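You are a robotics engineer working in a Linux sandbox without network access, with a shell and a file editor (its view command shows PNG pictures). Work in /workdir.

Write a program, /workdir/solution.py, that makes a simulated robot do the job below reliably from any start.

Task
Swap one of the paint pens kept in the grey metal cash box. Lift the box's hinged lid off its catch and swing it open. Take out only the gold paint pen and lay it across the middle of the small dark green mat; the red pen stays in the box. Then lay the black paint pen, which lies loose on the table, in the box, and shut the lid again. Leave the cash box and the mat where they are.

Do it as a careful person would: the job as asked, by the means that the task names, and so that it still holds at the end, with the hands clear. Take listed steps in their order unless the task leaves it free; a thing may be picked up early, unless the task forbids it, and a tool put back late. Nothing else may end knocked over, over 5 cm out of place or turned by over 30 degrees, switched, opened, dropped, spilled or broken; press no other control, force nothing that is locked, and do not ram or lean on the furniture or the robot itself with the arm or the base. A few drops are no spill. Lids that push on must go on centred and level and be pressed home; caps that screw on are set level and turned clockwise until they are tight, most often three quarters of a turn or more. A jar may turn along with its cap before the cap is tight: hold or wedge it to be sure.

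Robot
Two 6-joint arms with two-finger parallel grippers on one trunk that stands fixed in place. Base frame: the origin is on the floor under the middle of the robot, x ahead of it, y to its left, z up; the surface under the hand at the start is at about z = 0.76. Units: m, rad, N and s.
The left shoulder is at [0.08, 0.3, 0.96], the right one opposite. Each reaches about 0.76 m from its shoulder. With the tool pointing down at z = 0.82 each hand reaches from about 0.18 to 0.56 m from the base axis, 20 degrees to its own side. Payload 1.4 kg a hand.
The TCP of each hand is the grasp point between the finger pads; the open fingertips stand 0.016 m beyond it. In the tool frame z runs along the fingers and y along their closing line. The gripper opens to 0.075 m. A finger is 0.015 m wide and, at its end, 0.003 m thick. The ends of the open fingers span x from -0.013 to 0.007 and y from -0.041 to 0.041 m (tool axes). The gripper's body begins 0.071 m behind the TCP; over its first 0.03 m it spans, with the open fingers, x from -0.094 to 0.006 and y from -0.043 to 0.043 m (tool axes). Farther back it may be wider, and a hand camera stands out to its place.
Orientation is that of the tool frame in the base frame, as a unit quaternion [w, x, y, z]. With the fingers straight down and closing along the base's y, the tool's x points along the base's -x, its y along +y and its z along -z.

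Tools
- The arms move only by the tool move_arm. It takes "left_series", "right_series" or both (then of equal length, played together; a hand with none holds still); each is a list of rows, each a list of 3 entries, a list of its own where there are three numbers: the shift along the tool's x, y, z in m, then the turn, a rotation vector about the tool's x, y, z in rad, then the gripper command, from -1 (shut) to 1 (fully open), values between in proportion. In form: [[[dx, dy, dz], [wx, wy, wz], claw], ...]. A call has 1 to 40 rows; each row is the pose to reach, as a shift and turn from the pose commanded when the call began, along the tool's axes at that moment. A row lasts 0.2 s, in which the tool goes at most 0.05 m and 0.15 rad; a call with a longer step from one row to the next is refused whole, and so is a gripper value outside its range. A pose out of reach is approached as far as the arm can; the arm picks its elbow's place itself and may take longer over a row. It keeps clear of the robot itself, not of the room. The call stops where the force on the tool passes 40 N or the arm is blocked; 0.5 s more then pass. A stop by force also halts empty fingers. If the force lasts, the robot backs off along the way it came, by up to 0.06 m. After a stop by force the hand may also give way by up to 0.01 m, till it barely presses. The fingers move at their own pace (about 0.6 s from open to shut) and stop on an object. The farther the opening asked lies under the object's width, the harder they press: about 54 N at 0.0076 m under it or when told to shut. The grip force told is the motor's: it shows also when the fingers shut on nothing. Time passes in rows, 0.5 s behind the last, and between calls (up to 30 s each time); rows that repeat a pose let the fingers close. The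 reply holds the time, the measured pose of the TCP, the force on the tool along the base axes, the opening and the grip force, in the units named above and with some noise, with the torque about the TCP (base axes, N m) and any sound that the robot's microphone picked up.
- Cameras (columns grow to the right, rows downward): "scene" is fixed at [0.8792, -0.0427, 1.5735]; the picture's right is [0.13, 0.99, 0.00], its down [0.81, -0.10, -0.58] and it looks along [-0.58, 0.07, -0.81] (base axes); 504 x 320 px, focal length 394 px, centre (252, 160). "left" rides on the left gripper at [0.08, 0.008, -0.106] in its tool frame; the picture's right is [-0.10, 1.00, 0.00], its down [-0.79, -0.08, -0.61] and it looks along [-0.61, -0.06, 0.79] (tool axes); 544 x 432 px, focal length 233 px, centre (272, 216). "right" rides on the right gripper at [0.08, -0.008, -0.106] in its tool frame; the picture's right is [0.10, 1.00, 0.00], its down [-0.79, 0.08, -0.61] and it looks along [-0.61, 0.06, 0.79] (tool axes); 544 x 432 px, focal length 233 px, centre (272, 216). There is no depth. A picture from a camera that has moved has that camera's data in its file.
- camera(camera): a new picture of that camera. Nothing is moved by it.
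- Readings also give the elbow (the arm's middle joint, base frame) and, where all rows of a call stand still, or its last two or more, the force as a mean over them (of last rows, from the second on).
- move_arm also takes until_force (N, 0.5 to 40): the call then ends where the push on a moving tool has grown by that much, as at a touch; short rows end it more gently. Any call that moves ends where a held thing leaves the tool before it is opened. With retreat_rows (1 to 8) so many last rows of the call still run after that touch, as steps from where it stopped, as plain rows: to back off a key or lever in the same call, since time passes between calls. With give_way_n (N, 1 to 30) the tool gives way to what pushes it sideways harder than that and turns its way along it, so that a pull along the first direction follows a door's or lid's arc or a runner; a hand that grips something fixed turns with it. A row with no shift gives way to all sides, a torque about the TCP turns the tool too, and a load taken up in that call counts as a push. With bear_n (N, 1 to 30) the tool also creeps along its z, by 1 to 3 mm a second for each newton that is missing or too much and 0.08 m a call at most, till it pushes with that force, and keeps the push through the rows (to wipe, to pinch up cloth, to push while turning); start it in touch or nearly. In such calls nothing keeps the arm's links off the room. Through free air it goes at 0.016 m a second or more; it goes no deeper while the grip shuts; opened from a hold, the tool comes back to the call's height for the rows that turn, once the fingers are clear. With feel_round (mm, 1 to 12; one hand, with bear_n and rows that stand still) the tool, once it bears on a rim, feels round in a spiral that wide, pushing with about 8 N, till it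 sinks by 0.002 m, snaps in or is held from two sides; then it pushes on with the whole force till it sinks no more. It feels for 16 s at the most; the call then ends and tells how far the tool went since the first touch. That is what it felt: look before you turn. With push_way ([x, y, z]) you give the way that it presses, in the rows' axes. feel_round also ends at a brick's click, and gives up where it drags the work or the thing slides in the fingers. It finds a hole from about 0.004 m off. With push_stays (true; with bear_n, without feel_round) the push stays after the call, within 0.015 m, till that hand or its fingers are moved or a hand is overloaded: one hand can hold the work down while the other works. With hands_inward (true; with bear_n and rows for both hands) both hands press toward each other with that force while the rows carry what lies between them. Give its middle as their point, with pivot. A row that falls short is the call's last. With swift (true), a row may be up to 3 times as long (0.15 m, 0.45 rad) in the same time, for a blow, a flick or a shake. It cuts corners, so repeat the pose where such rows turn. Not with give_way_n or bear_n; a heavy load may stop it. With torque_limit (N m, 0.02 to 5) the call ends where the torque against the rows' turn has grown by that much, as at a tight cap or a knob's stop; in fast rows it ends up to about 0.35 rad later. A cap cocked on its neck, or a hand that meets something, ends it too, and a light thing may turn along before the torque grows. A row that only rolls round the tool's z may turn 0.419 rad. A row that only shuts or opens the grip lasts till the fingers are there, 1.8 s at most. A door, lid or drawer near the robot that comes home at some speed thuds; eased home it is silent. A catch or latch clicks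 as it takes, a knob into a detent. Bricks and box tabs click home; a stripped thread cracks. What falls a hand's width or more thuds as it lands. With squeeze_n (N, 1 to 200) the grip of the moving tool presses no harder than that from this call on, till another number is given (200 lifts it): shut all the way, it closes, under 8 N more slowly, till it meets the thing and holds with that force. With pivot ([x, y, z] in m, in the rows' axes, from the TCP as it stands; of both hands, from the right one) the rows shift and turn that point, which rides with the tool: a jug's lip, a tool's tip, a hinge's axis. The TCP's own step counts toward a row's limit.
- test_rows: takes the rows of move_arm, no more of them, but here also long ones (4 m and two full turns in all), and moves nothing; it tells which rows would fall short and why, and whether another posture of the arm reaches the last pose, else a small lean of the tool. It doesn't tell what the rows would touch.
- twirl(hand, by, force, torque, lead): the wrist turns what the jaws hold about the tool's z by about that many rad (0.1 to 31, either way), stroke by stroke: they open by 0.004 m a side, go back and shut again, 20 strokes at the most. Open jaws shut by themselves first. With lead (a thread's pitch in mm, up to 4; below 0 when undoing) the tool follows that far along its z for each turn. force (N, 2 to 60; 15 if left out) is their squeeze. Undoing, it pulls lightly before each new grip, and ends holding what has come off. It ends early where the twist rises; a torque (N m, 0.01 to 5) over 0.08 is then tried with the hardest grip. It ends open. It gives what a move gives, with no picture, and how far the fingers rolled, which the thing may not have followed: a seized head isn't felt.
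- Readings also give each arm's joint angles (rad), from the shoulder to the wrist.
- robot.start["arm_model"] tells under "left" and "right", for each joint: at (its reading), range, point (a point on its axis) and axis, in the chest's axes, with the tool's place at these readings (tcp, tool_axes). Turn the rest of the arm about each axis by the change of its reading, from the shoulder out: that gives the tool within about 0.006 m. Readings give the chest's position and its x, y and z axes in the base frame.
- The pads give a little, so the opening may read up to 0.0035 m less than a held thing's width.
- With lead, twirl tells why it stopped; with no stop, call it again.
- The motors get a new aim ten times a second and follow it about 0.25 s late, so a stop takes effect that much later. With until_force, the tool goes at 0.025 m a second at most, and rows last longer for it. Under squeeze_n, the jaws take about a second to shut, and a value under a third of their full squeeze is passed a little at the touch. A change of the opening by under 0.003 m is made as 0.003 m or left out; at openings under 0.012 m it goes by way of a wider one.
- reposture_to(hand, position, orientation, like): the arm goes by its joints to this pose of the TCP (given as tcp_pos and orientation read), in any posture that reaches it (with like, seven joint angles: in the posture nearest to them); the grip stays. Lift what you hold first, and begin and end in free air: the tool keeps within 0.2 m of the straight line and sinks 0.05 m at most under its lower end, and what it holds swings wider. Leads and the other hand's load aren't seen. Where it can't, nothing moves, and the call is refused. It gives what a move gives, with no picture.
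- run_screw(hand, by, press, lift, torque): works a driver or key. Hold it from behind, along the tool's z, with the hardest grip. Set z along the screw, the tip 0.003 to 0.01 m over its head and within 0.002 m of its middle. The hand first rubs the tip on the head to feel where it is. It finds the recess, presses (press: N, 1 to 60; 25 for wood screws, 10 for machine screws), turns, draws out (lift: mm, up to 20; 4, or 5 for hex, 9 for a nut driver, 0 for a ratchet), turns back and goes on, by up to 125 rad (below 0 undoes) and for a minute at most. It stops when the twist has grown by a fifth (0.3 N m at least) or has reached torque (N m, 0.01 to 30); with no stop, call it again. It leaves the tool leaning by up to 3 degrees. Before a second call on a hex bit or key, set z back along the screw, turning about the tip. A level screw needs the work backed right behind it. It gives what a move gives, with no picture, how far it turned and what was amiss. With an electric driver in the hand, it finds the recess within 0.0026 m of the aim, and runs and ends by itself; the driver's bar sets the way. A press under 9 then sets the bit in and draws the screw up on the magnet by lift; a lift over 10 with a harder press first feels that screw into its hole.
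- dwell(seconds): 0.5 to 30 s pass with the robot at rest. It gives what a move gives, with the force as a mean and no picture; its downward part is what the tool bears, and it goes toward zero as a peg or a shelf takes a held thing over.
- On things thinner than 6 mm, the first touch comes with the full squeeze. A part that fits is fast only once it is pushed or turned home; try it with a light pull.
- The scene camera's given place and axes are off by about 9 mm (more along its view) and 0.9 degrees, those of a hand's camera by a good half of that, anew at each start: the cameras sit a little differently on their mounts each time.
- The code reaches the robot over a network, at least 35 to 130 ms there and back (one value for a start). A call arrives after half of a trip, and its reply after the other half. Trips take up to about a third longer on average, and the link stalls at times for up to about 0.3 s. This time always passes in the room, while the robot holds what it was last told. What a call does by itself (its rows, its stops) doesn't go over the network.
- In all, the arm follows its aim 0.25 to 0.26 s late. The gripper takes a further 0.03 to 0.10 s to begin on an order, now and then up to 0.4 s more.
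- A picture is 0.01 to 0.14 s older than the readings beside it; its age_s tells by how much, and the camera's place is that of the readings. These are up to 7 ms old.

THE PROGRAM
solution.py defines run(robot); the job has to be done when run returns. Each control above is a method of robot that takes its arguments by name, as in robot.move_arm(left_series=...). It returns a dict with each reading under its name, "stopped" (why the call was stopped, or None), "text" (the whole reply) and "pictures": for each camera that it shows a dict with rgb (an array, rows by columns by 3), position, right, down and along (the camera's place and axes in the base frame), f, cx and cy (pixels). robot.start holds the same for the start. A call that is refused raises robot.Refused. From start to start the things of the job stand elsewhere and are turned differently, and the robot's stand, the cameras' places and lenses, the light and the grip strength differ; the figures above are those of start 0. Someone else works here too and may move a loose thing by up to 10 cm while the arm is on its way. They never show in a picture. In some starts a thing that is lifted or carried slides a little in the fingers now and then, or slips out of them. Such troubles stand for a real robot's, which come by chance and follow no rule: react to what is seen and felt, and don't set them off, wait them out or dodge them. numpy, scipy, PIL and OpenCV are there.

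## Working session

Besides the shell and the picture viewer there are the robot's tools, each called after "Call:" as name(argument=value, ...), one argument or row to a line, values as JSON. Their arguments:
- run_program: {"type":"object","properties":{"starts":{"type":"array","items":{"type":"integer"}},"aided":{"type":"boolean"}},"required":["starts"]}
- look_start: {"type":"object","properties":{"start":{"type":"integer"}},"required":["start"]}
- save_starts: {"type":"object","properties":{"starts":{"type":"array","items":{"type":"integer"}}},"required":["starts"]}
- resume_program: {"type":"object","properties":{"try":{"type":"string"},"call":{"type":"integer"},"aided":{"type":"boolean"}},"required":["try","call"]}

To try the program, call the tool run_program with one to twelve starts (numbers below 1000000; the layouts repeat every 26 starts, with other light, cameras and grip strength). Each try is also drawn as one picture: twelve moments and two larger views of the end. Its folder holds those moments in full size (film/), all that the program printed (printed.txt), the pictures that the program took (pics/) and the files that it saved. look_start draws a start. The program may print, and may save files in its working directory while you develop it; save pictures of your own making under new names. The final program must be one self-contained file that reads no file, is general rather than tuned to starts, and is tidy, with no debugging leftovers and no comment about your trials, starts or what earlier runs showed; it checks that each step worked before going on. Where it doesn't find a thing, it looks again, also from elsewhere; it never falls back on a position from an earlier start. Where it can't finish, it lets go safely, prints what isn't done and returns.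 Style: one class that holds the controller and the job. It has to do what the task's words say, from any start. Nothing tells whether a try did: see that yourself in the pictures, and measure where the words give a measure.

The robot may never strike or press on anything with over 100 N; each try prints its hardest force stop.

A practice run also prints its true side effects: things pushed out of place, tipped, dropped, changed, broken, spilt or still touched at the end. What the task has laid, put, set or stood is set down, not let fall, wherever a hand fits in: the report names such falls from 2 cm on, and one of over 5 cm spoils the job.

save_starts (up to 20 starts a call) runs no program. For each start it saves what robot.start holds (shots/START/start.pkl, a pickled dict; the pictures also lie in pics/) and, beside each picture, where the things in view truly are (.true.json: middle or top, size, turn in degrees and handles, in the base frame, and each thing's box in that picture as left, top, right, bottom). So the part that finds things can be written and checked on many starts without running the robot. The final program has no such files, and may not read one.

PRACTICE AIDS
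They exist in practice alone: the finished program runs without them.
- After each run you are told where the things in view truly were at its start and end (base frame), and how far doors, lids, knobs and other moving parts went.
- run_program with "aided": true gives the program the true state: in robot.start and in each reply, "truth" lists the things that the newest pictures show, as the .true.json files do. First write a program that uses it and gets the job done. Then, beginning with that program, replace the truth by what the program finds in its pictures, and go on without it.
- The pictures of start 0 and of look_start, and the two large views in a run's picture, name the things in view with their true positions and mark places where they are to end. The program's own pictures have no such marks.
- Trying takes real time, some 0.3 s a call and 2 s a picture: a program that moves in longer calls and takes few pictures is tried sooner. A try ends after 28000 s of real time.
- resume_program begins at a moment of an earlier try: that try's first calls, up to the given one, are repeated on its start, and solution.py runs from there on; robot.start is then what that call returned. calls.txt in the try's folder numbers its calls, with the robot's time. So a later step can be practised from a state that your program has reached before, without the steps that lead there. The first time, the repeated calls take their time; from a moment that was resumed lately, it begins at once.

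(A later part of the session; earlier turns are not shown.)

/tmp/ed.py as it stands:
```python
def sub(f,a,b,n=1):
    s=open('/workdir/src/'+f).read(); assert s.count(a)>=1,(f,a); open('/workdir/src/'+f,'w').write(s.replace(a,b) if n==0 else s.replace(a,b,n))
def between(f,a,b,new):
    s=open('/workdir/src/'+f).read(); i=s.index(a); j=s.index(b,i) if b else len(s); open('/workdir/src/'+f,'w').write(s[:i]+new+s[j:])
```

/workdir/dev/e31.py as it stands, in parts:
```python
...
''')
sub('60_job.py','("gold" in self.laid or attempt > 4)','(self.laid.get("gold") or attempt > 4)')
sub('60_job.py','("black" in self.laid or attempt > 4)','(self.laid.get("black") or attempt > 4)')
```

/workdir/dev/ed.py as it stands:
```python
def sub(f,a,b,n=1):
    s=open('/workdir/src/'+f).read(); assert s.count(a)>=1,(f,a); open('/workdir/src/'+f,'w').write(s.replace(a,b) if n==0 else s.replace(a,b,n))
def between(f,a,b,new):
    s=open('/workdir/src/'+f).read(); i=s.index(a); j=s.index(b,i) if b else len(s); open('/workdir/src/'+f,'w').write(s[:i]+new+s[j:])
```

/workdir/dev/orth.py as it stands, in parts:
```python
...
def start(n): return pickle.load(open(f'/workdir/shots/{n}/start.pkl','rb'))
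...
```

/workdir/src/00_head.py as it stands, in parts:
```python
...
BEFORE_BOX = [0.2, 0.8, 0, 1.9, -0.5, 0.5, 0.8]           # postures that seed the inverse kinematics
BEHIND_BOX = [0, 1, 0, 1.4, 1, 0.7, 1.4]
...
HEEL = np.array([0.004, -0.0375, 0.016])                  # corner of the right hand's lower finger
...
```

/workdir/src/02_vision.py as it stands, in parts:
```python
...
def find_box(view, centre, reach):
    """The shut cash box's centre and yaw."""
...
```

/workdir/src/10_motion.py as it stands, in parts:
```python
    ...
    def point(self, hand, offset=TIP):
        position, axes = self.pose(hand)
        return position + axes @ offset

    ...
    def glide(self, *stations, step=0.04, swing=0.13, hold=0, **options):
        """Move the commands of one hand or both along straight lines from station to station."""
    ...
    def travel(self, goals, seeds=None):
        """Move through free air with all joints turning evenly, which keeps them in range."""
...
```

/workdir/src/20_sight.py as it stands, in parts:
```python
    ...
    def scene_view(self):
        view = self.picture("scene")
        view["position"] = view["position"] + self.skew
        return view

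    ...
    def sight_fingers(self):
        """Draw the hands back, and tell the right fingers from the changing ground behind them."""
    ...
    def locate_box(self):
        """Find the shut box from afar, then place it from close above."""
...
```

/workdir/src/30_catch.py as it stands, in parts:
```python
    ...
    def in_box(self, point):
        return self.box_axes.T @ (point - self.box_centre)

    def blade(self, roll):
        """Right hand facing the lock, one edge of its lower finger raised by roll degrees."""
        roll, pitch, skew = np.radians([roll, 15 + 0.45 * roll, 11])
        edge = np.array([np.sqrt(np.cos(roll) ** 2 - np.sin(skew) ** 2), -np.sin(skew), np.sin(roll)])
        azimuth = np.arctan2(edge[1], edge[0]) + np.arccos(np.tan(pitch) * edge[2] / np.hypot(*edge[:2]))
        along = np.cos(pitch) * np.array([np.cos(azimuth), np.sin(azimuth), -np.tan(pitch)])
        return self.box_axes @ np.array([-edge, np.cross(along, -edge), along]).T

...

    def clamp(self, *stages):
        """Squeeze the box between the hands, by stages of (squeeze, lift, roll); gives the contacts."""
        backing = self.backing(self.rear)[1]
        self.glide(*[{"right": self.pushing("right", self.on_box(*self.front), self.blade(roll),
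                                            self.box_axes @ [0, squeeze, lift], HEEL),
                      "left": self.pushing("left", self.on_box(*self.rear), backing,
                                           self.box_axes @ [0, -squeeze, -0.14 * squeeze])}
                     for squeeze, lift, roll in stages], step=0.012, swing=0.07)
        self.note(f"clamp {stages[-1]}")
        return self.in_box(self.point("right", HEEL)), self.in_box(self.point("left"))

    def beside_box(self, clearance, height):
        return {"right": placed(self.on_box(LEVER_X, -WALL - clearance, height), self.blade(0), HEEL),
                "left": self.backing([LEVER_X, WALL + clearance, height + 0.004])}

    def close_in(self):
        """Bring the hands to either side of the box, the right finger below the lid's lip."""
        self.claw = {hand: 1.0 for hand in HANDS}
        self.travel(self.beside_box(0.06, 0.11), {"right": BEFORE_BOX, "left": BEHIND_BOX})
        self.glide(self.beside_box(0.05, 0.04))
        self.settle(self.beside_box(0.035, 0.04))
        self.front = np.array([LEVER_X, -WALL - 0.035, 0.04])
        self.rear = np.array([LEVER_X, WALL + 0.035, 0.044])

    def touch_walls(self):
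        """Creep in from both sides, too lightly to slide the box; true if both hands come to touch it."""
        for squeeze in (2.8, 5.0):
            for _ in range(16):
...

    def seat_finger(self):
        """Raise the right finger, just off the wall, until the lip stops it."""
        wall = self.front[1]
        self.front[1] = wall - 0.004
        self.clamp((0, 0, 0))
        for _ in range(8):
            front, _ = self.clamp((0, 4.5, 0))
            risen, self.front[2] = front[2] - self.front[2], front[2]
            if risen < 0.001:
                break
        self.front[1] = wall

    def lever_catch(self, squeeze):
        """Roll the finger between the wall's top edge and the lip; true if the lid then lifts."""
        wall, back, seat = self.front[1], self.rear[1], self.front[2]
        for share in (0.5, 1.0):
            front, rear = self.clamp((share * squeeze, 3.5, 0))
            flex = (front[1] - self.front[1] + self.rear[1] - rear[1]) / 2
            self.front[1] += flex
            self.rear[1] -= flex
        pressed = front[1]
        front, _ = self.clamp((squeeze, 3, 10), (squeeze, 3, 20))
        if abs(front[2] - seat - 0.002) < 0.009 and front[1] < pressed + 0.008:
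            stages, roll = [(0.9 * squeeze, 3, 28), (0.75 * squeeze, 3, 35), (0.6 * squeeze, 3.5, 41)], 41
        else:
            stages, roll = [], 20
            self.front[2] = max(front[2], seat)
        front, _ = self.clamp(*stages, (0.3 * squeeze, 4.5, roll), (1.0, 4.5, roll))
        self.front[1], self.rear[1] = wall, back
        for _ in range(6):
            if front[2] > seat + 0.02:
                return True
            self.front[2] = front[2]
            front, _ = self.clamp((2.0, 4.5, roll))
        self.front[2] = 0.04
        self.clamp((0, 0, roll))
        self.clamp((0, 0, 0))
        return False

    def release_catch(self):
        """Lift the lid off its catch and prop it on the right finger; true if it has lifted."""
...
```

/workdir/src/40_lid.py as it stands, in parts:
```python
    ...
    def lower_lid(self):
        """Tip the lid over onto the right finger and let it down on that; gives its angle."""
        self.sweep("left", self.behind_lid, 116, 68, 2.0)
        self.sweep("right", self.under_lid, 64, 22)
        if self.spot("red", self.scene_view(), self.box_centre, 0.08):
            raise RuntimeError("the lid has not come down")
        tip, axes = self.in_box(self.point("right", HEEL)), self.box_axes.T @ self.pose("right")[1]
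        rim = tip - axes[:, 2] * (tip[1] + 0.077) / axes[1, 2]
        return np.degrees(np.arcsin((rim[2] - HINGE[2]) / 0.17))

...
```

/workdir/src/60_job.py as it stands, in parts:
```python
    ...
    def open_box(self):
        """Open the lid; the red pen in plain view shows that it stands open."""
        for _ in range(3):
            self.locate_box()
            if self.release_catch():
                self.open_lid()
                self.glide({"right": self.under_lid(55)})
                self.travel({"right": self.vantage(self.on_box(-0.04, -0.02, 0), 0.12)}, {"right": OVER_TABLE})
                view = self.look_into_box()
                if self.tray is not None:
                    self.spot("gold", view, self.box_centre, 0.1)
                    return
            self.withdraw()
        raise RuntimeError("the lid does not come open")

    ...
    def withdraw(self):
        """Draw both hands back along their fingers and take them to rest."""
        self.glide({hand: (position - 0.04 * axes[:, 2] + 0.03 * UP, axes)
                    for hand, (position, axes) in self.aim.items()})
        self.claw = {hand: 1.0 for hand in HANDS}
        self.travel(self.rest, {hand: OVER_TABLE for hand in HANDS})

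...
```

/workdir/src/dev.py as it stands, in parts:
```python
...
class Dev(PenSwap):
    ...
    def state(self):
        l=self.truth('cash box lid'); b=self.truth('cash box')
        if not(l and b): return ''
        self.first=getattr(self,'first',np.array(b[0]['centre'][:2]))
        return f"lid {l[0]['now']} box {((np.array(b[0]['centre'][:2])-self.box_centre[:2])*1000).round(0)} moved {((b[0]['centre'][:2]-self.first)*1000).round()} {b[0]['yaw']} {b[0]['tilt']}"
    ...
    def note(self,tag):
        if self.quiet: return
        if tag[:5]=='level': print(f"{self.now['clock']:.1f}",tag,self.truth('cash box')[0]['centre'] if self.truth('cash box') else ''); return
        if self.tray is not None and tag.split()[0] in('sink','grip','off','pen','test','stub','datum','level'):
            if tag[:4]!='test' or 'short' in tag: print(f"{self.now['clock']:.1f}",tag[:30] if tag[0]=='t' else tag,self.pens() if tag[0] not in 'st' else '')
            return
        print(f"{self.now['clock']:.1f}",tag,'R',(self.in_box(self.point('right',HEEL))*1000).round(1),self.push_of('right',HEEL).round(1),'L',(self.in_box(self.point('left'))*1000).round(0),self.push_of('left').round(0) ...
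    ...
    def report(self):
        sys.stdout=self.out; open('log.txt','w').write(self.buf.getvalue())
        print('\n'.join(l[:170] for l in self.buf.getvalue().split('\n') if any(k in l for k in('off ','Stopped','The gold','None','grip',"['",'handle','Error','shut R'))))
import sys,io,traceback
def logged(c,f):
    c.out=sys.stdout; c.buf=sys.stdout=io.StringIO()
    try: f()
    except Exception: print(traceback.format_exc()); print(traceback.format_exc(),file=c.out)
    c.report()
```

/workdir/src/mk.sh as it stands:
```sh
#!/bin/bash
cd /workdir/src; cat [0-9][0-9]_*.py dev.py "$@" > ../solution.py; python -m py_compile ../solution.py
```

```bash
cd /workdir/dev; cp -r ../src src_bak3; cat > e33.py <<'EOF'
from ed import *
sub('30_catch.py','def clamp(self, *stages):','def clamp(self, *stages, step=0.012):')
sub('30_catch.py','in stages], step=0.012, swing=0.07)','in stages], step=step, swing=0.07)')
between('30_catch.py','    def seat_finger(',None,'''    def seat_finger(self):
        """Raise the right finger, just off the wall, until the lip stops it; false if nothing does."""
        wall, risen = self.front[1], np.inf
        self.front[1] = wall - 0.004
        self.clamp((0, 0, 0))
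        while risen > 0.001 and self.front[2] < 0.086:
            front, _ = self.clamp((0, 4.5, 0))
            risen, self.front[2] = front[2] - self.front[2], front[2]
        self.front[1] = wall
        return risen <= 0.001

    def tighten(self, squeeze):
        """Build up the squeeze, allowing for the fingers' flex; false if the finger slips in under the lid."""
        for share in (0.5, 1.0):
            front, rear = self.clamp((share * squeeze, 3.5, 0))
            flex = (front[1] - self.front[1] + self.rear[1] - rear[1]) / 2
            if flex > 0.006:
                return False
            self.front[1] += flex
            self.rear[1] -= flex
        return True

    def lever_catch(self, squeeze):
        """Roll the finger between wall and lip, and ease off once the catch gives; gives the last roll."""
        seat, roll = self.front[2], 0
        if self.tighten(squeeze):
            pressed, roll = self.heel(), 20
            front, _ = self.clamp((squeeze, 3, 10), (squeeze, 3, roll))
            if abs(front[2] - seat - 0.002) < 0.009 and front[1] < pressed[1] + 0.008:
                self.clamp((0.9 * squeeze, 3, 28), (0.75 * squeeze, 3, 35), (0.6 * squeeze, 3.5, 41),
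                           (0.3 * squeeze, 4.5, 41), (1.0, 4.5, 41))
                return 41
        self.front[2] = max(self.heel()[2], seat)
        self.clamp((1.0, 4.5, roll), step=0.03)
        return roll

    def prop_lid(self, seat, roll):
        """Raise the loose lid and slide the finger in; true if it then sinks lower than the lid's top."""
        wall = self.front[1]
        for _ in range(7):
            self.front[2] = self.heel()[2]
            if self.front[2] > seat + 0.02:
                for inward, upward, stage in ((0.012, 0.018, (2.0, 2.5, 25)), (0.018, 0.022, (1.5, 2.5, 5)),
                                              (0.018, 0.014, (1.0, 0, 5))):
                    self.front[1:] = wall + inward, seat + upward
                    front, _ = self.clamp(stage)
                return front[1] > wall + 0.005 and front[2] < seat + 0.025
            self.clamp((2.0, 4.5, roll))
        return False

    def release_catch(self, squeeze):
        """Lift the lid off its catch and prop it on the right finger; true if it lies there."""
        self.close_in()
        if self.touch_walls():
            walls = self.front[1], self.rear[1]
            if self.seat_finger():
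                seat, roll = self.front[2], self.lever_catch(squeeze)
            else:
                seat, roll = self.front[2] - 0.021, 0
            self.front[1], self.rear[1] = walls
            if self.prop_lid(seat, roll):
                return True
        self.glide(self.beside_box(0.04, self.heel()[2]), step=0.015)
        return False

''')
sub('30_catch.py','    def blade(','''    def heel(self):
        """Where the corner of the right hand's lower finger is, in the box's frame."""
        return self.in_box(self.point("right", HEEL))

    def blade(''')
sub('30_catch.py','return self.in_box(self.point("right", HEEL)), self.in_box(self.point("left"))','return self.heel(), self.in_box(self.point("left"))')
sub('40_lid.py','tip, axes = self.in_box(self.point("right", HEEL)), self','tip, axes = self.heel(), self')
sub('60_job.py','''        for _ in range(3):
            self.locate_box()
            if self.release_catch():''','''        for squeeze in (15, 20, 24, 20, 26):
            self.locate_box()
            if self.release_catch(squeeze):''')
EOF
python e33.py; cd ../src; cat > t15.py <<'EOF'
class T(Dev):
    tries=0
    def prop_lid(self,seat,roll):
        ok=super().prop_lid(seat,roll); print('PROP',ok,round(seat*1000),roll,self.state()); self.tries+=1
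        return ok and self.tries>FAKE
def run(robot):
    c=T(robot)
    def f(): c.sight_fingers(); c.open_box(); print('PROP end',c.state())
    logged(c,f); print('\n'.join(l for l in c.buf.getvalue().split('\n') if 'PROP' in l or '(1.0, 0, 5)' in l))
FAKE=1
EOF
./mk.sh t15.py
```

```text
(no output)
```

Call:
run_program(
  starts=[53,63,74,65],
  aided=true,
)

```text
start 53: the program ran to its end; ended at 99 s after 73 calls; force stops 0; side effects: none; picture: runs/062_start53/film.png
truly, at the start (base frame, m): cash box lid middle [0.52, 0.048, 0.836], turned to -0.0 degrees (shut 0.0, open 105.0); paint pen middle [0.486, 0.033, 0.77], turned -90.0 degrees; small craft mat middle [0.491, -0.358, 0.761], turned -77.0 degrees; paint pen middle [0.386, -0.13, 0.766], turned -90.0 degrees; paint pen cap middle [0.333, -0.131, 0.766], turned -90.0 degrees; 35 dollar hang tag middle [0.395, 0.537, 0.76], turned 180.0 degrees; 50 dollar hang tag middle [0.452, 0.537, 0.76], turned -177.0 degrees; 25 dollar hang tag middle [0.338, 0.537, 0.76], turned 177.0 degrees; tape backing middle [0.624, -0.186, 0.76], its own corners [[0.66, -0.166, 0.76], [0.586, -0.17, 0.76], [0.588, -0.206, 0.76], [0.663, -0.202, 0.76]], 100% lying open; cash box middle [0.52, 0.05, 0.786], turned 0.0 degrees; tape backing middle [0.677, -0.293, 0.76], its own corners [[0.68, -0.266, 0.76], [0.653, -0.28, 0.76], [0.674, -0.319, 0.76], [0.701, -0.305, 0.76]], 100% lying open; ribbon offcut middle [0.69, -0.417, 0.762]; packed bath pouf middle [0.696, 0.467, 0.815], turned -86.0 degrees; fern gift bag middle [0.736, 0.451, 0.861]; body mist bottle middle [0.75, 0.409, 0.855], turned -85.0 degrees; bottle cap middle [0.744, 0.484, 0.914], turned -83.0 degrees
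truly, at the end (base frame, m): cash box lid middle [0.521, 0.181, 0.894], turned to 105.0 degrees (shut 0.0, open 105.0); paint pen middle [0.493, 0.032, 0.77], turned -88.0 degrees; small craft mat middle [0.491, -0.358, 0.761], turned -77.0 degrees; paint pen middle [0.386, -0.13, 0.766], turned -90.0 degrees; cash box top [0.526, 0.051, 0.764], turned 2.0 degrees; paint pen cap middle [0.44, 0.029, 0.77], turned -88.0 degrees; paint pen cap middle [0.489, 0.048, 0.77], turned -88.0 degrees; cash box middle [0.526, 0.051, 0.786], turned 2.0 degrees; paint pen middle [0.542, 0.051, 0.77], turned -88.0 degrees; paint pen cap middle [0.333, -0.131, 0.766], turned -90.0 degrees; tape backing middle [0.624, -0.186, 0.76], its own corners [[0.66, -0.166, 0.76], [0.586, -0.17, 0.76], [0.588, -0.206, 0.76], [0.663, -0.202, 0.76]], 100% lying open; tape roll middle [0.711, -0.08, 0.769], turned -90.0 degrees; 25 dollar price card middle [0.75, -0.023, 0.761], its own corners [[0.743, 0.027, 0.76], [0.71, -0.055, 0.76], [0.757, -0.074, 0.76], [0.791, 0.008, 0.76]], 100% lying open; body mist bottle middle [0.75, 0.409, 0.855], turned -85.0 degrees; packed bath pouf middle [0.696, 0.467, 0.815], turned -86.0 degrees; 35 dollar price card middle [0.755, -0.028, 0.762], its own corners [[0.743, 0.021, 0.761], [0.719, -0.064, 0.761], [0.768, -0.078, 0.76], [0.792, 0.007, 0.761]], 100% lying open
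truly, parts that move: cash box lid turns from 0 (shut) to 105 (open) degrees: -0 at the start, -0 to 105 on the way, 105 at the end
    39.5 ['heard: click']
37.9 clamp (1.0, 0, 5) R [-13.8 -65.8  80.1] [0.1 1.3 1.7] L [-16.  82.  38.] [ 1. -1.  1.] lid 5.4 box [ 3. -3.] moved [ 1. -1.] 1.0 0
PROP True 72 41 lid 5.4 box [ 3. -3.] moved [ 1. -1.] 1.0 0
78.4 clamp (1.0, 0, 5) R [-13.2 -66.1  82.6] [0.3 1.7 1.5] L [-17.  82.  37.] [ 1. -1.  1.] lid 6.3 box [ 0. -3.] moved [ 2. -3.] 1.0 0
PROP True 72 20 lid 6.3 box [ 0. -3.] moved [ 2. -3.] 1.0 0
PROP end lid 105.0 box [2. 1.] moved [4. 1.] 2.0 0

start 63: the program ran to its end; ended at 108 s after 80 calls; force stops 0; side effects: none; picture: runs/062_start63/film.png
truly, at the start (base frame, m): cash box lid middle [0.47, 0.098, 0.836], turned to -0.0 degrees (shut 0.0, open 105.0); small craft mat middle [0.465, -0.062, 0.761], turned 30.0 degrees; paint pen middle [0.336, -0.08, 0.766], turned -90.0 degrees; cash box middle [0.47, 0.1, 0.786], turned 0.0 degrees; tape backing middle [0.627, -0.243, 0.76], its own corners [[0.63, -0.216, 0.76], [0.603, -0.23, 0.76], [0.624, -0.269, 0.76], [0.651, -0.255, 0.76]], 100% lying open; tape backing middle [0.574, -0.136, 0.76], its own corners [[0.61, -0.116, 0.76], [0.536, -0.12, 0.76], [0.538, -0.156, 0.76], [0.613, -0.152, 0.76]], 100% lying open; paint pen cap middle [0.283, -0.081, 0.766], turned -90.0 degrees; ribbon offcut middle [0.64, -0.367, 0.762]; 50 dollar hang tag middle [0.402, 0.587, 0.76], turned -177.0 degrees; 35 dollar hang tag middle [0.345, 0.587, 0.76], turned 180.0 degrees; paper scrap middle [0.633, -0.502, 0.761], its own corners [[0.679, -0.466, 0.76], [0.574, -0.5, 0.76], [0.586, -0.538, 0.76], [0.691, -0.504, 0.76]], 100% lying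 open; packed bath pouf middle [0.646, 0.517, 0.815], turned -86.0 degrees; fern gift bow middle [0.653, 0.491, 0.986], turned -88.0 degrees; body mist bottle middle [0.7, 0.459, 0.855], turned -85.0 degrees; clear cap middle [0.7, 0.459, 0.934], turned -85.0 degrees; fern gift bag middle [0.686, 0.501, 0.861]
truly, at the end (base frame, m): cash box lid middle [0.47, 0.246, 0.894], turned to 105.0 degrees (shut 0.0, open 105.0); paint pen middle [0.448, 0.096, 0.77], turned -85.0 degrees; small craft mat middle [0.465, -0.062, 0.761], turned 30.0 degrees; paint pen middle [0.336, -0.08, 0.766], turned -90.0 degrees; cash box top [0.48, 0.116, 0.764], turned 4.0 degrees; paint pen cap middle [0.395, 0.091, 0.77], turned -85.0 degrees; paint pen cap middle [0.444, 0.112, 0.77], turned -85.0 degrees; cash box middle [0.48, 0.116, 0.786], turned 4.0 degrees; paint pen middle [0.496, 0.117, 0.77], turned -85.0 degrees; paint pen cap middle [0.283, -0.081, 0.766], turned -90.0 degrees; fern gift bow middle [0.653, 0.491, 0.986], turned -88.0 degrees; tape backing middle [0.574, -0.136, 0.76], its own corners [[0.61, -0.116, 0.76], [0.536, -0.12, 0.76], [0.538, -0.156, 0.76], [0.613, -0.152, 0.76]], 100% lying open; tape roll middle [0.661, -0.03, 0.769], turned -90.0 degrees; clear cap middle [0.7, 0.459, 0.934], turned -85.0 degrees; packed bath pouf middle [0.646, 0.517, 0.815], turned -86.0 degrees; body mist bottle middle [0.7, 0.459, 0.855], turned -85.0 degrees
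truly, parts that move: cash box lid turns from 0 (shut) to 105 (open) degrees: -0 at the start, -0 to 105 on the way, 105 at the end
    41.6 ['heard: click']
40.1 clamp (1.0, 0, 5) R [-11.3 -64.4  71.5] [-0.5  1.   1.9] L [-16.  83.  36.] [ 1. -2.  1.] lid 4.5 box [ 6. -3.] moved [3. 6.] 2.0 0
PROP True 63 41 lid 4.5 box [ 6. -3.] moved [3. 6.] 2.0 0
86.9 clamp (1.0, 0, 5) R [-11.  -64.2  70.8] [-0.8  0.9  1.5] L [-16.  83.  36.] [ 1. -2.  1.] lid 4.4 box [ 8. -3.] moved [ 9. 14.] 5.0 0
PROP True 63 41 lid 4.4 box [ 8. -3.] moved [ 9. 14.] 5.0 0
PROP end lid 105.0 box [ 8. -1.] moved [ 9. 16.] 4.0 0

start 74: the program ran to its end; ended at 96 s after 66 calls; force stops 0; side effects: none; picture: runs/062_start74/film.png
truly, at the start (base frame, m): cash box lid middle [0.52, 0.048, 0.836], turned to -0.0 degrees (shut 0.0, open 105.0); paint pen middle [0.486, 0.033, 0.77], turned -90.0 degrees; small craft mat middle [0.434, -0.24, 0.761], turned -35.0 degrees; paint pen middle [0.386, -0.13, 0.766], turned -90.0 degrees; paint pen cap middle [0.333, -0.131, 0.766], turned -90.0 degrees; 35 dollar hang tag middle [0.395, 0.537, 0.76], turned 180.0 degrees; 50 dollar hang tag middle [0.452, 0.537, 0.76], turned -177.0 degrees; 25 dollar hang tag middle [0.338, 0.537, 0.76], turned 177.0 degrees; tape backing middle [0.624, -0.186, 0.76], its own corners [[0.66, -0.166, 0.76], [0.586, -0.17, 0.76], [0.588, -0.206, 0.76], [0.663, -0.202, 0.76]], 100% lying open; cash box middle [0.52, 0.05, 0.786], turned 0.0 degrees; tape backing middle [0.677, -0.293, 0.76], its own corners [[0.68, -0.266, 0.76], [0.653, -0.28, 0.76], [0.674, -0.319, 0.76], [0.701, -0.305, 0.76]], 100% lying open; ribbon offcut middle [0.69, -0.417, 0.762]; fern gift bow middle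 [0.703, 0.441, 0.986], turned -88.0 degrees; fern gift bag middle [0.736, 0.451, 0.861]; bottle cap middle [0.744, 0.484, 0.914], turned -83.0 degrees; water glass middle [0.35, -0.683, 0.813], turned -90.0 degrees
truly, at the end (base frame, m): cash box lid middle [0.544, 0.178, 0.894], turned to 105.0 degrees (shut 0.0, open 105.0); paint pen middle [0.509, 0.03, 0.77], turned -91.0 degrees; small craft mat middle [0.434, -0.24, 0.761], turned -35.0 degrees; paint pen middle [0.386, -0.13, 0.766], turned -90.0 degrees; cash box top [0.543, 0.048, 0.764], turned 0.0 degrees; paint pen cap middle [0.456, 0.03, 0.77], turned -91.0 degrees; paint pen cap middle [0.506, 0.047, 0.77], turned -91.0 degrees; cash box middle [0.543, 0.048, 0.786], turned 0.0 degrees; paint pen middle [0.559, 0.047, 0.77], turned -91.0 degrees; fern gift bow middle [0.703, 0.441, 0.986], turned -88.0 degrees; tape roll middle [0.711, -0.08, 0.769], turned -90.0 degrees; tape backing middle [0.624, -0.186, 0.76], its own corners [[0.66, -0.166, 0.76], [0.586, -0.17, 0.76], [0.588, -0.206, 0.76], [0.663, -0.202, 0.76]], 100% lying open; fern gift bag front handle middle [0.721, 0.445, 1.003], turned -88.0 degrees; 25 dollar price card middle [0.75, -0.023, 0.761], its own corners [[0.743, 0.027, 0.76], [0.71, -0.055, 0.76], [0.757, -0.074, 0.76], [0.791, 0.008, 0.76]], 100% lying open; fern gift bag middle [0.736, 0.451, 0.861]; 35 dollar price card middle [0.755, -0.028, 0.762], its own corners [[0.743, 0.021, 0.761], [0.719, -0.064, 0.761], [0.768, -0.078, 0.76], [0.792, 0.007, 0.761]], 100% lying open
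truly, parts that move: cash box lid turns from 0 (shut) to 105 (open) degrees: -0 at the start, -0 to 105 on the way, 105 at the end
    36.7 ['heard: click']
35.1 clamp (1.0, 0, 5) R [-14.2 -70.1  61.2] [0.3 1.4 1.6] L [-16.  89.  34.] [ 1. -1.  1.] lid 6.1 box [5. 0.] moved [8. 1.] 0.0 0
PROP True 51 41 lid 6.1 box [5. 0.] moved [8. 1.] 0.0 0
75.1 clamp (1.0, 0, 5) R [-13.6 -70.2  61. ] [-0.1  1.1  1. ] L [-15.  86.  38.] [-1. -0.  1.] lid 6.3 box [12. -2.] moved [23. -2.] 0.0 0
PROP True 51 41 lid 6.3 box [12. -2.] moved [23. -2.] 0.0 0
PROP end lid 105.0 box [12. -2.] moved [23. -2.] 0.0 0

start 65: the program ran to its end; ended at 104 s after 71 calls; force stops 0; side effects: none; picture: runs/062_start65/film.png
truly, at the start (base frame, m): cash box lid middle [0.47, 0.048, 0.836], turned to -0.0 degrees (shut 0.0, open 105.0); small craft mat middle [0.467, -0.333, 0.761], turned -62.0 degrees; paint pen middle [0.336, -0.13, 0.766], turned -90.0 degrees; paint pen cap middle [0.283, -0.131, 0.766], turned -90.0 degrees; tape backing middle [0.574, -0.186, 0.76], its own corners [[0.61, -0.166, 0.76], [0.536, -0.17, 0.76], [0.538, -0.206, 0.76], [0.613, -0.202, 0.76]], 100% lying open; tape backing middle [0.627, -0.293, 0.76], its own corners [[0.63, -0.266, 0.76], [0.603, -0.28, 0.76], [0.624, -0.319, 0.76], [0.651, -0.305, 0.76]], 100% lying open; 50 dollar hang tag middle [0.402, 0.537, 0.76], turned -177.0 degrees; 35 dollar hang tag middle [0.345, 0.537, 0.76], turned 180.0 degrees; cash box middle [0.47, 0.05, 0.786], turned 0.0 degrees; ribbon offcut middle [0.64, -0.417, 0.762]; packed bath pouf middle [0.646, 0.467, 0.815], turned -86.0 degrees; fern gift bow middle [0.653, 0.441, 0.986], turned -88.0 degrees; body mist bottle middle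 [0.7, 0.409, 0.855], turned -85.0 degrees; fern gift bag middle [0.686, 0.451, 0.861]; bottle cap middle [0.694, 0.484, 0.914], turned -83.0 degrees; shower gel bottle middle [0.694, 0.484, 0.837], turned -83.0 degrees
truly, at the end (base frame, m): cash box lid middle [0.496, 0.185, 0.894], turned to 105.0 degrees (shut 0.0, open 105.0); paint pen middle [0.457, 0.039, 0.77], turned -92.0 degrees; small craft mat middle [0.467, -0.333, 0.761], turned -62.0 degrees; paint pen middle [0.336, -0.13, 0.766], turned -90.0 degrees; cash box top [0.492, 0.055, 0.764], turned -2.0 degrees; paint pen cap middle [0.405, 0.04, 0.77], turned -92.0 degrees; paint pen cap middle [0.455, 0.056, 0.77], turned -92.0 degrees; cash box middle [0.492, 0.055, 0.786], turned -2.0 degrees; paint pen middle [0.508, 0.055, 0.77], turned -92.0 degrees; paint pen cap middle [0.283, -0.131, 0.766], turned -90.0 degrees; tape roll middle [0.661, -0.08, 0.769], turned -90.0 degrees; fern gift bow middle [0.653, 0.441, 0.986], turned -88.0 degrees; tape backing middle [0.574, -0.186, 0.76], its own corners [[0.61, -0.166, 0.76], [0.536, -0.17, 0.76], [0.538, -0.206, 0.76], [0.613, -0.202, 0.76]], 100% lying open; body mist bottle middle [0.7, 0.409, 0.855], turned -85.0 degrees; 25 dollar price card middle [0.7, -0.023, 0.761], its own corners [[0.693, 0.027, 0.76], [0.66, -0.055, 0.76], [0.707, -0.074, 0.76], [0.741, 0.008, 0.76]], 100% lying open; packed bath pouf middle [0.646, 0.467, 0.815], turned -86.0 degrees
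truly, parts that move: cash box lid turns from 0 (shut) to 105 (open) degrees: -0 at the start, -0 to 105 on the way, 105 at the end
    40.9 ['heard: click']
39.3 clamp (1.0, 0, 5) R [-15.9 -67.8  63.4] [0.3 1.2 1.7] L [-14.  88.  36.] [ 0. -2.  1.] lid 5.7 box [ 4. -1.] moved [5. 3.] -1.0 0
PROP True 53 41 lid 5.7 box [ 4. -1.] moved [5. 3.] -1.0 0
83.0 clamp (1.0, 0, 5) R [-12.2 -68.1  62.7] [-0.1  1.2  1.7] L [-17.  86.  33.] [ 0. -1.  2.] lid 5.6 box [17. -1.] moved [23.  4.] -1.0 0
PROP True 53 41 lid 5.6 box [17. -1.] moved [23.  4.] -1.0 0
PROP end lid 105.0 box [16. -0.] moved [22.  5.] -2.0 0
```

```bash
cd /workdir/dev; cat > e34.py <<'EOF'
from ed import *
sub('30_catch.py','front[2] < seat + 0.025','front[2] < seat + 0.022')
between('30_catch.py','    def close_in(','        self.glide(self.beside_box(0.05, 0.04))','''    def close_in(self):
        """Bring the hands to either side of the box, the right finger below the lid's lip."""
        for attempt in range(3):
            if attempt:
                self.withdraw()
            self.locate_box()
            self.travel(self.beside_box(0.06, 0.11), {"right": BEFORE_BOX, "left": BEHIND_BOX})
            again = find_box(self.scene_view(), self.box_centre, 0.13)
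            self.note(f"again {again and (again[0] - self.box_centre).round(3)}")
            if again is None or np.linalg.norm(again[0] - self.box_centre) < 0.025:
                break
''')
sub('60_job.py','''            self.locate_box()
            if self.release_catch(squeeze):''','''            if self.release_catch(squeeze):''')
EOF
python e34.py; cd ../src; sed -i "s/'handle','Error'/'again','handle','Error'/" dev.py; cat > t16.py <<'EOF'
class T(Dev):
    done=set()
    def once(self,k):
        r=k not in self.done; self.done.add(k); return r
    def locate_box(self):
        super().locate_box()
        if self.once('box'): self.box_centre=self.box_centre+SH[0]; print('off FAKE box')
    def lay_on_mat(self):
        if self.once('mat'): self.seen['mat']=self.seen['mat']+SH[1]; print('off FAKE mat')
        super().lay_on_mat()
    def pick_up(self,colour,pp):
        if colour=='black' and self.once('black'): self.seen['black']=self.seen['black']+SH[2]; print('off FAKE black')
        return super().pick_up(colour,pp)
def run(robot):
    global SH
    r=np.random.default_rng(int(robot.start['right_tcp_pos'][0]*1e4)); a=r.uniform(0,6.28,3); SH=np.c_[np.cos(a),np.sin(a),0*a]*[[0.06],[0.095],[0.095]]; print(SH.round(2).tolist())
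    c=T(robot); logged(c,c.swap)
EOF
./mk.sh t16.py
```

```text
(no output)
```

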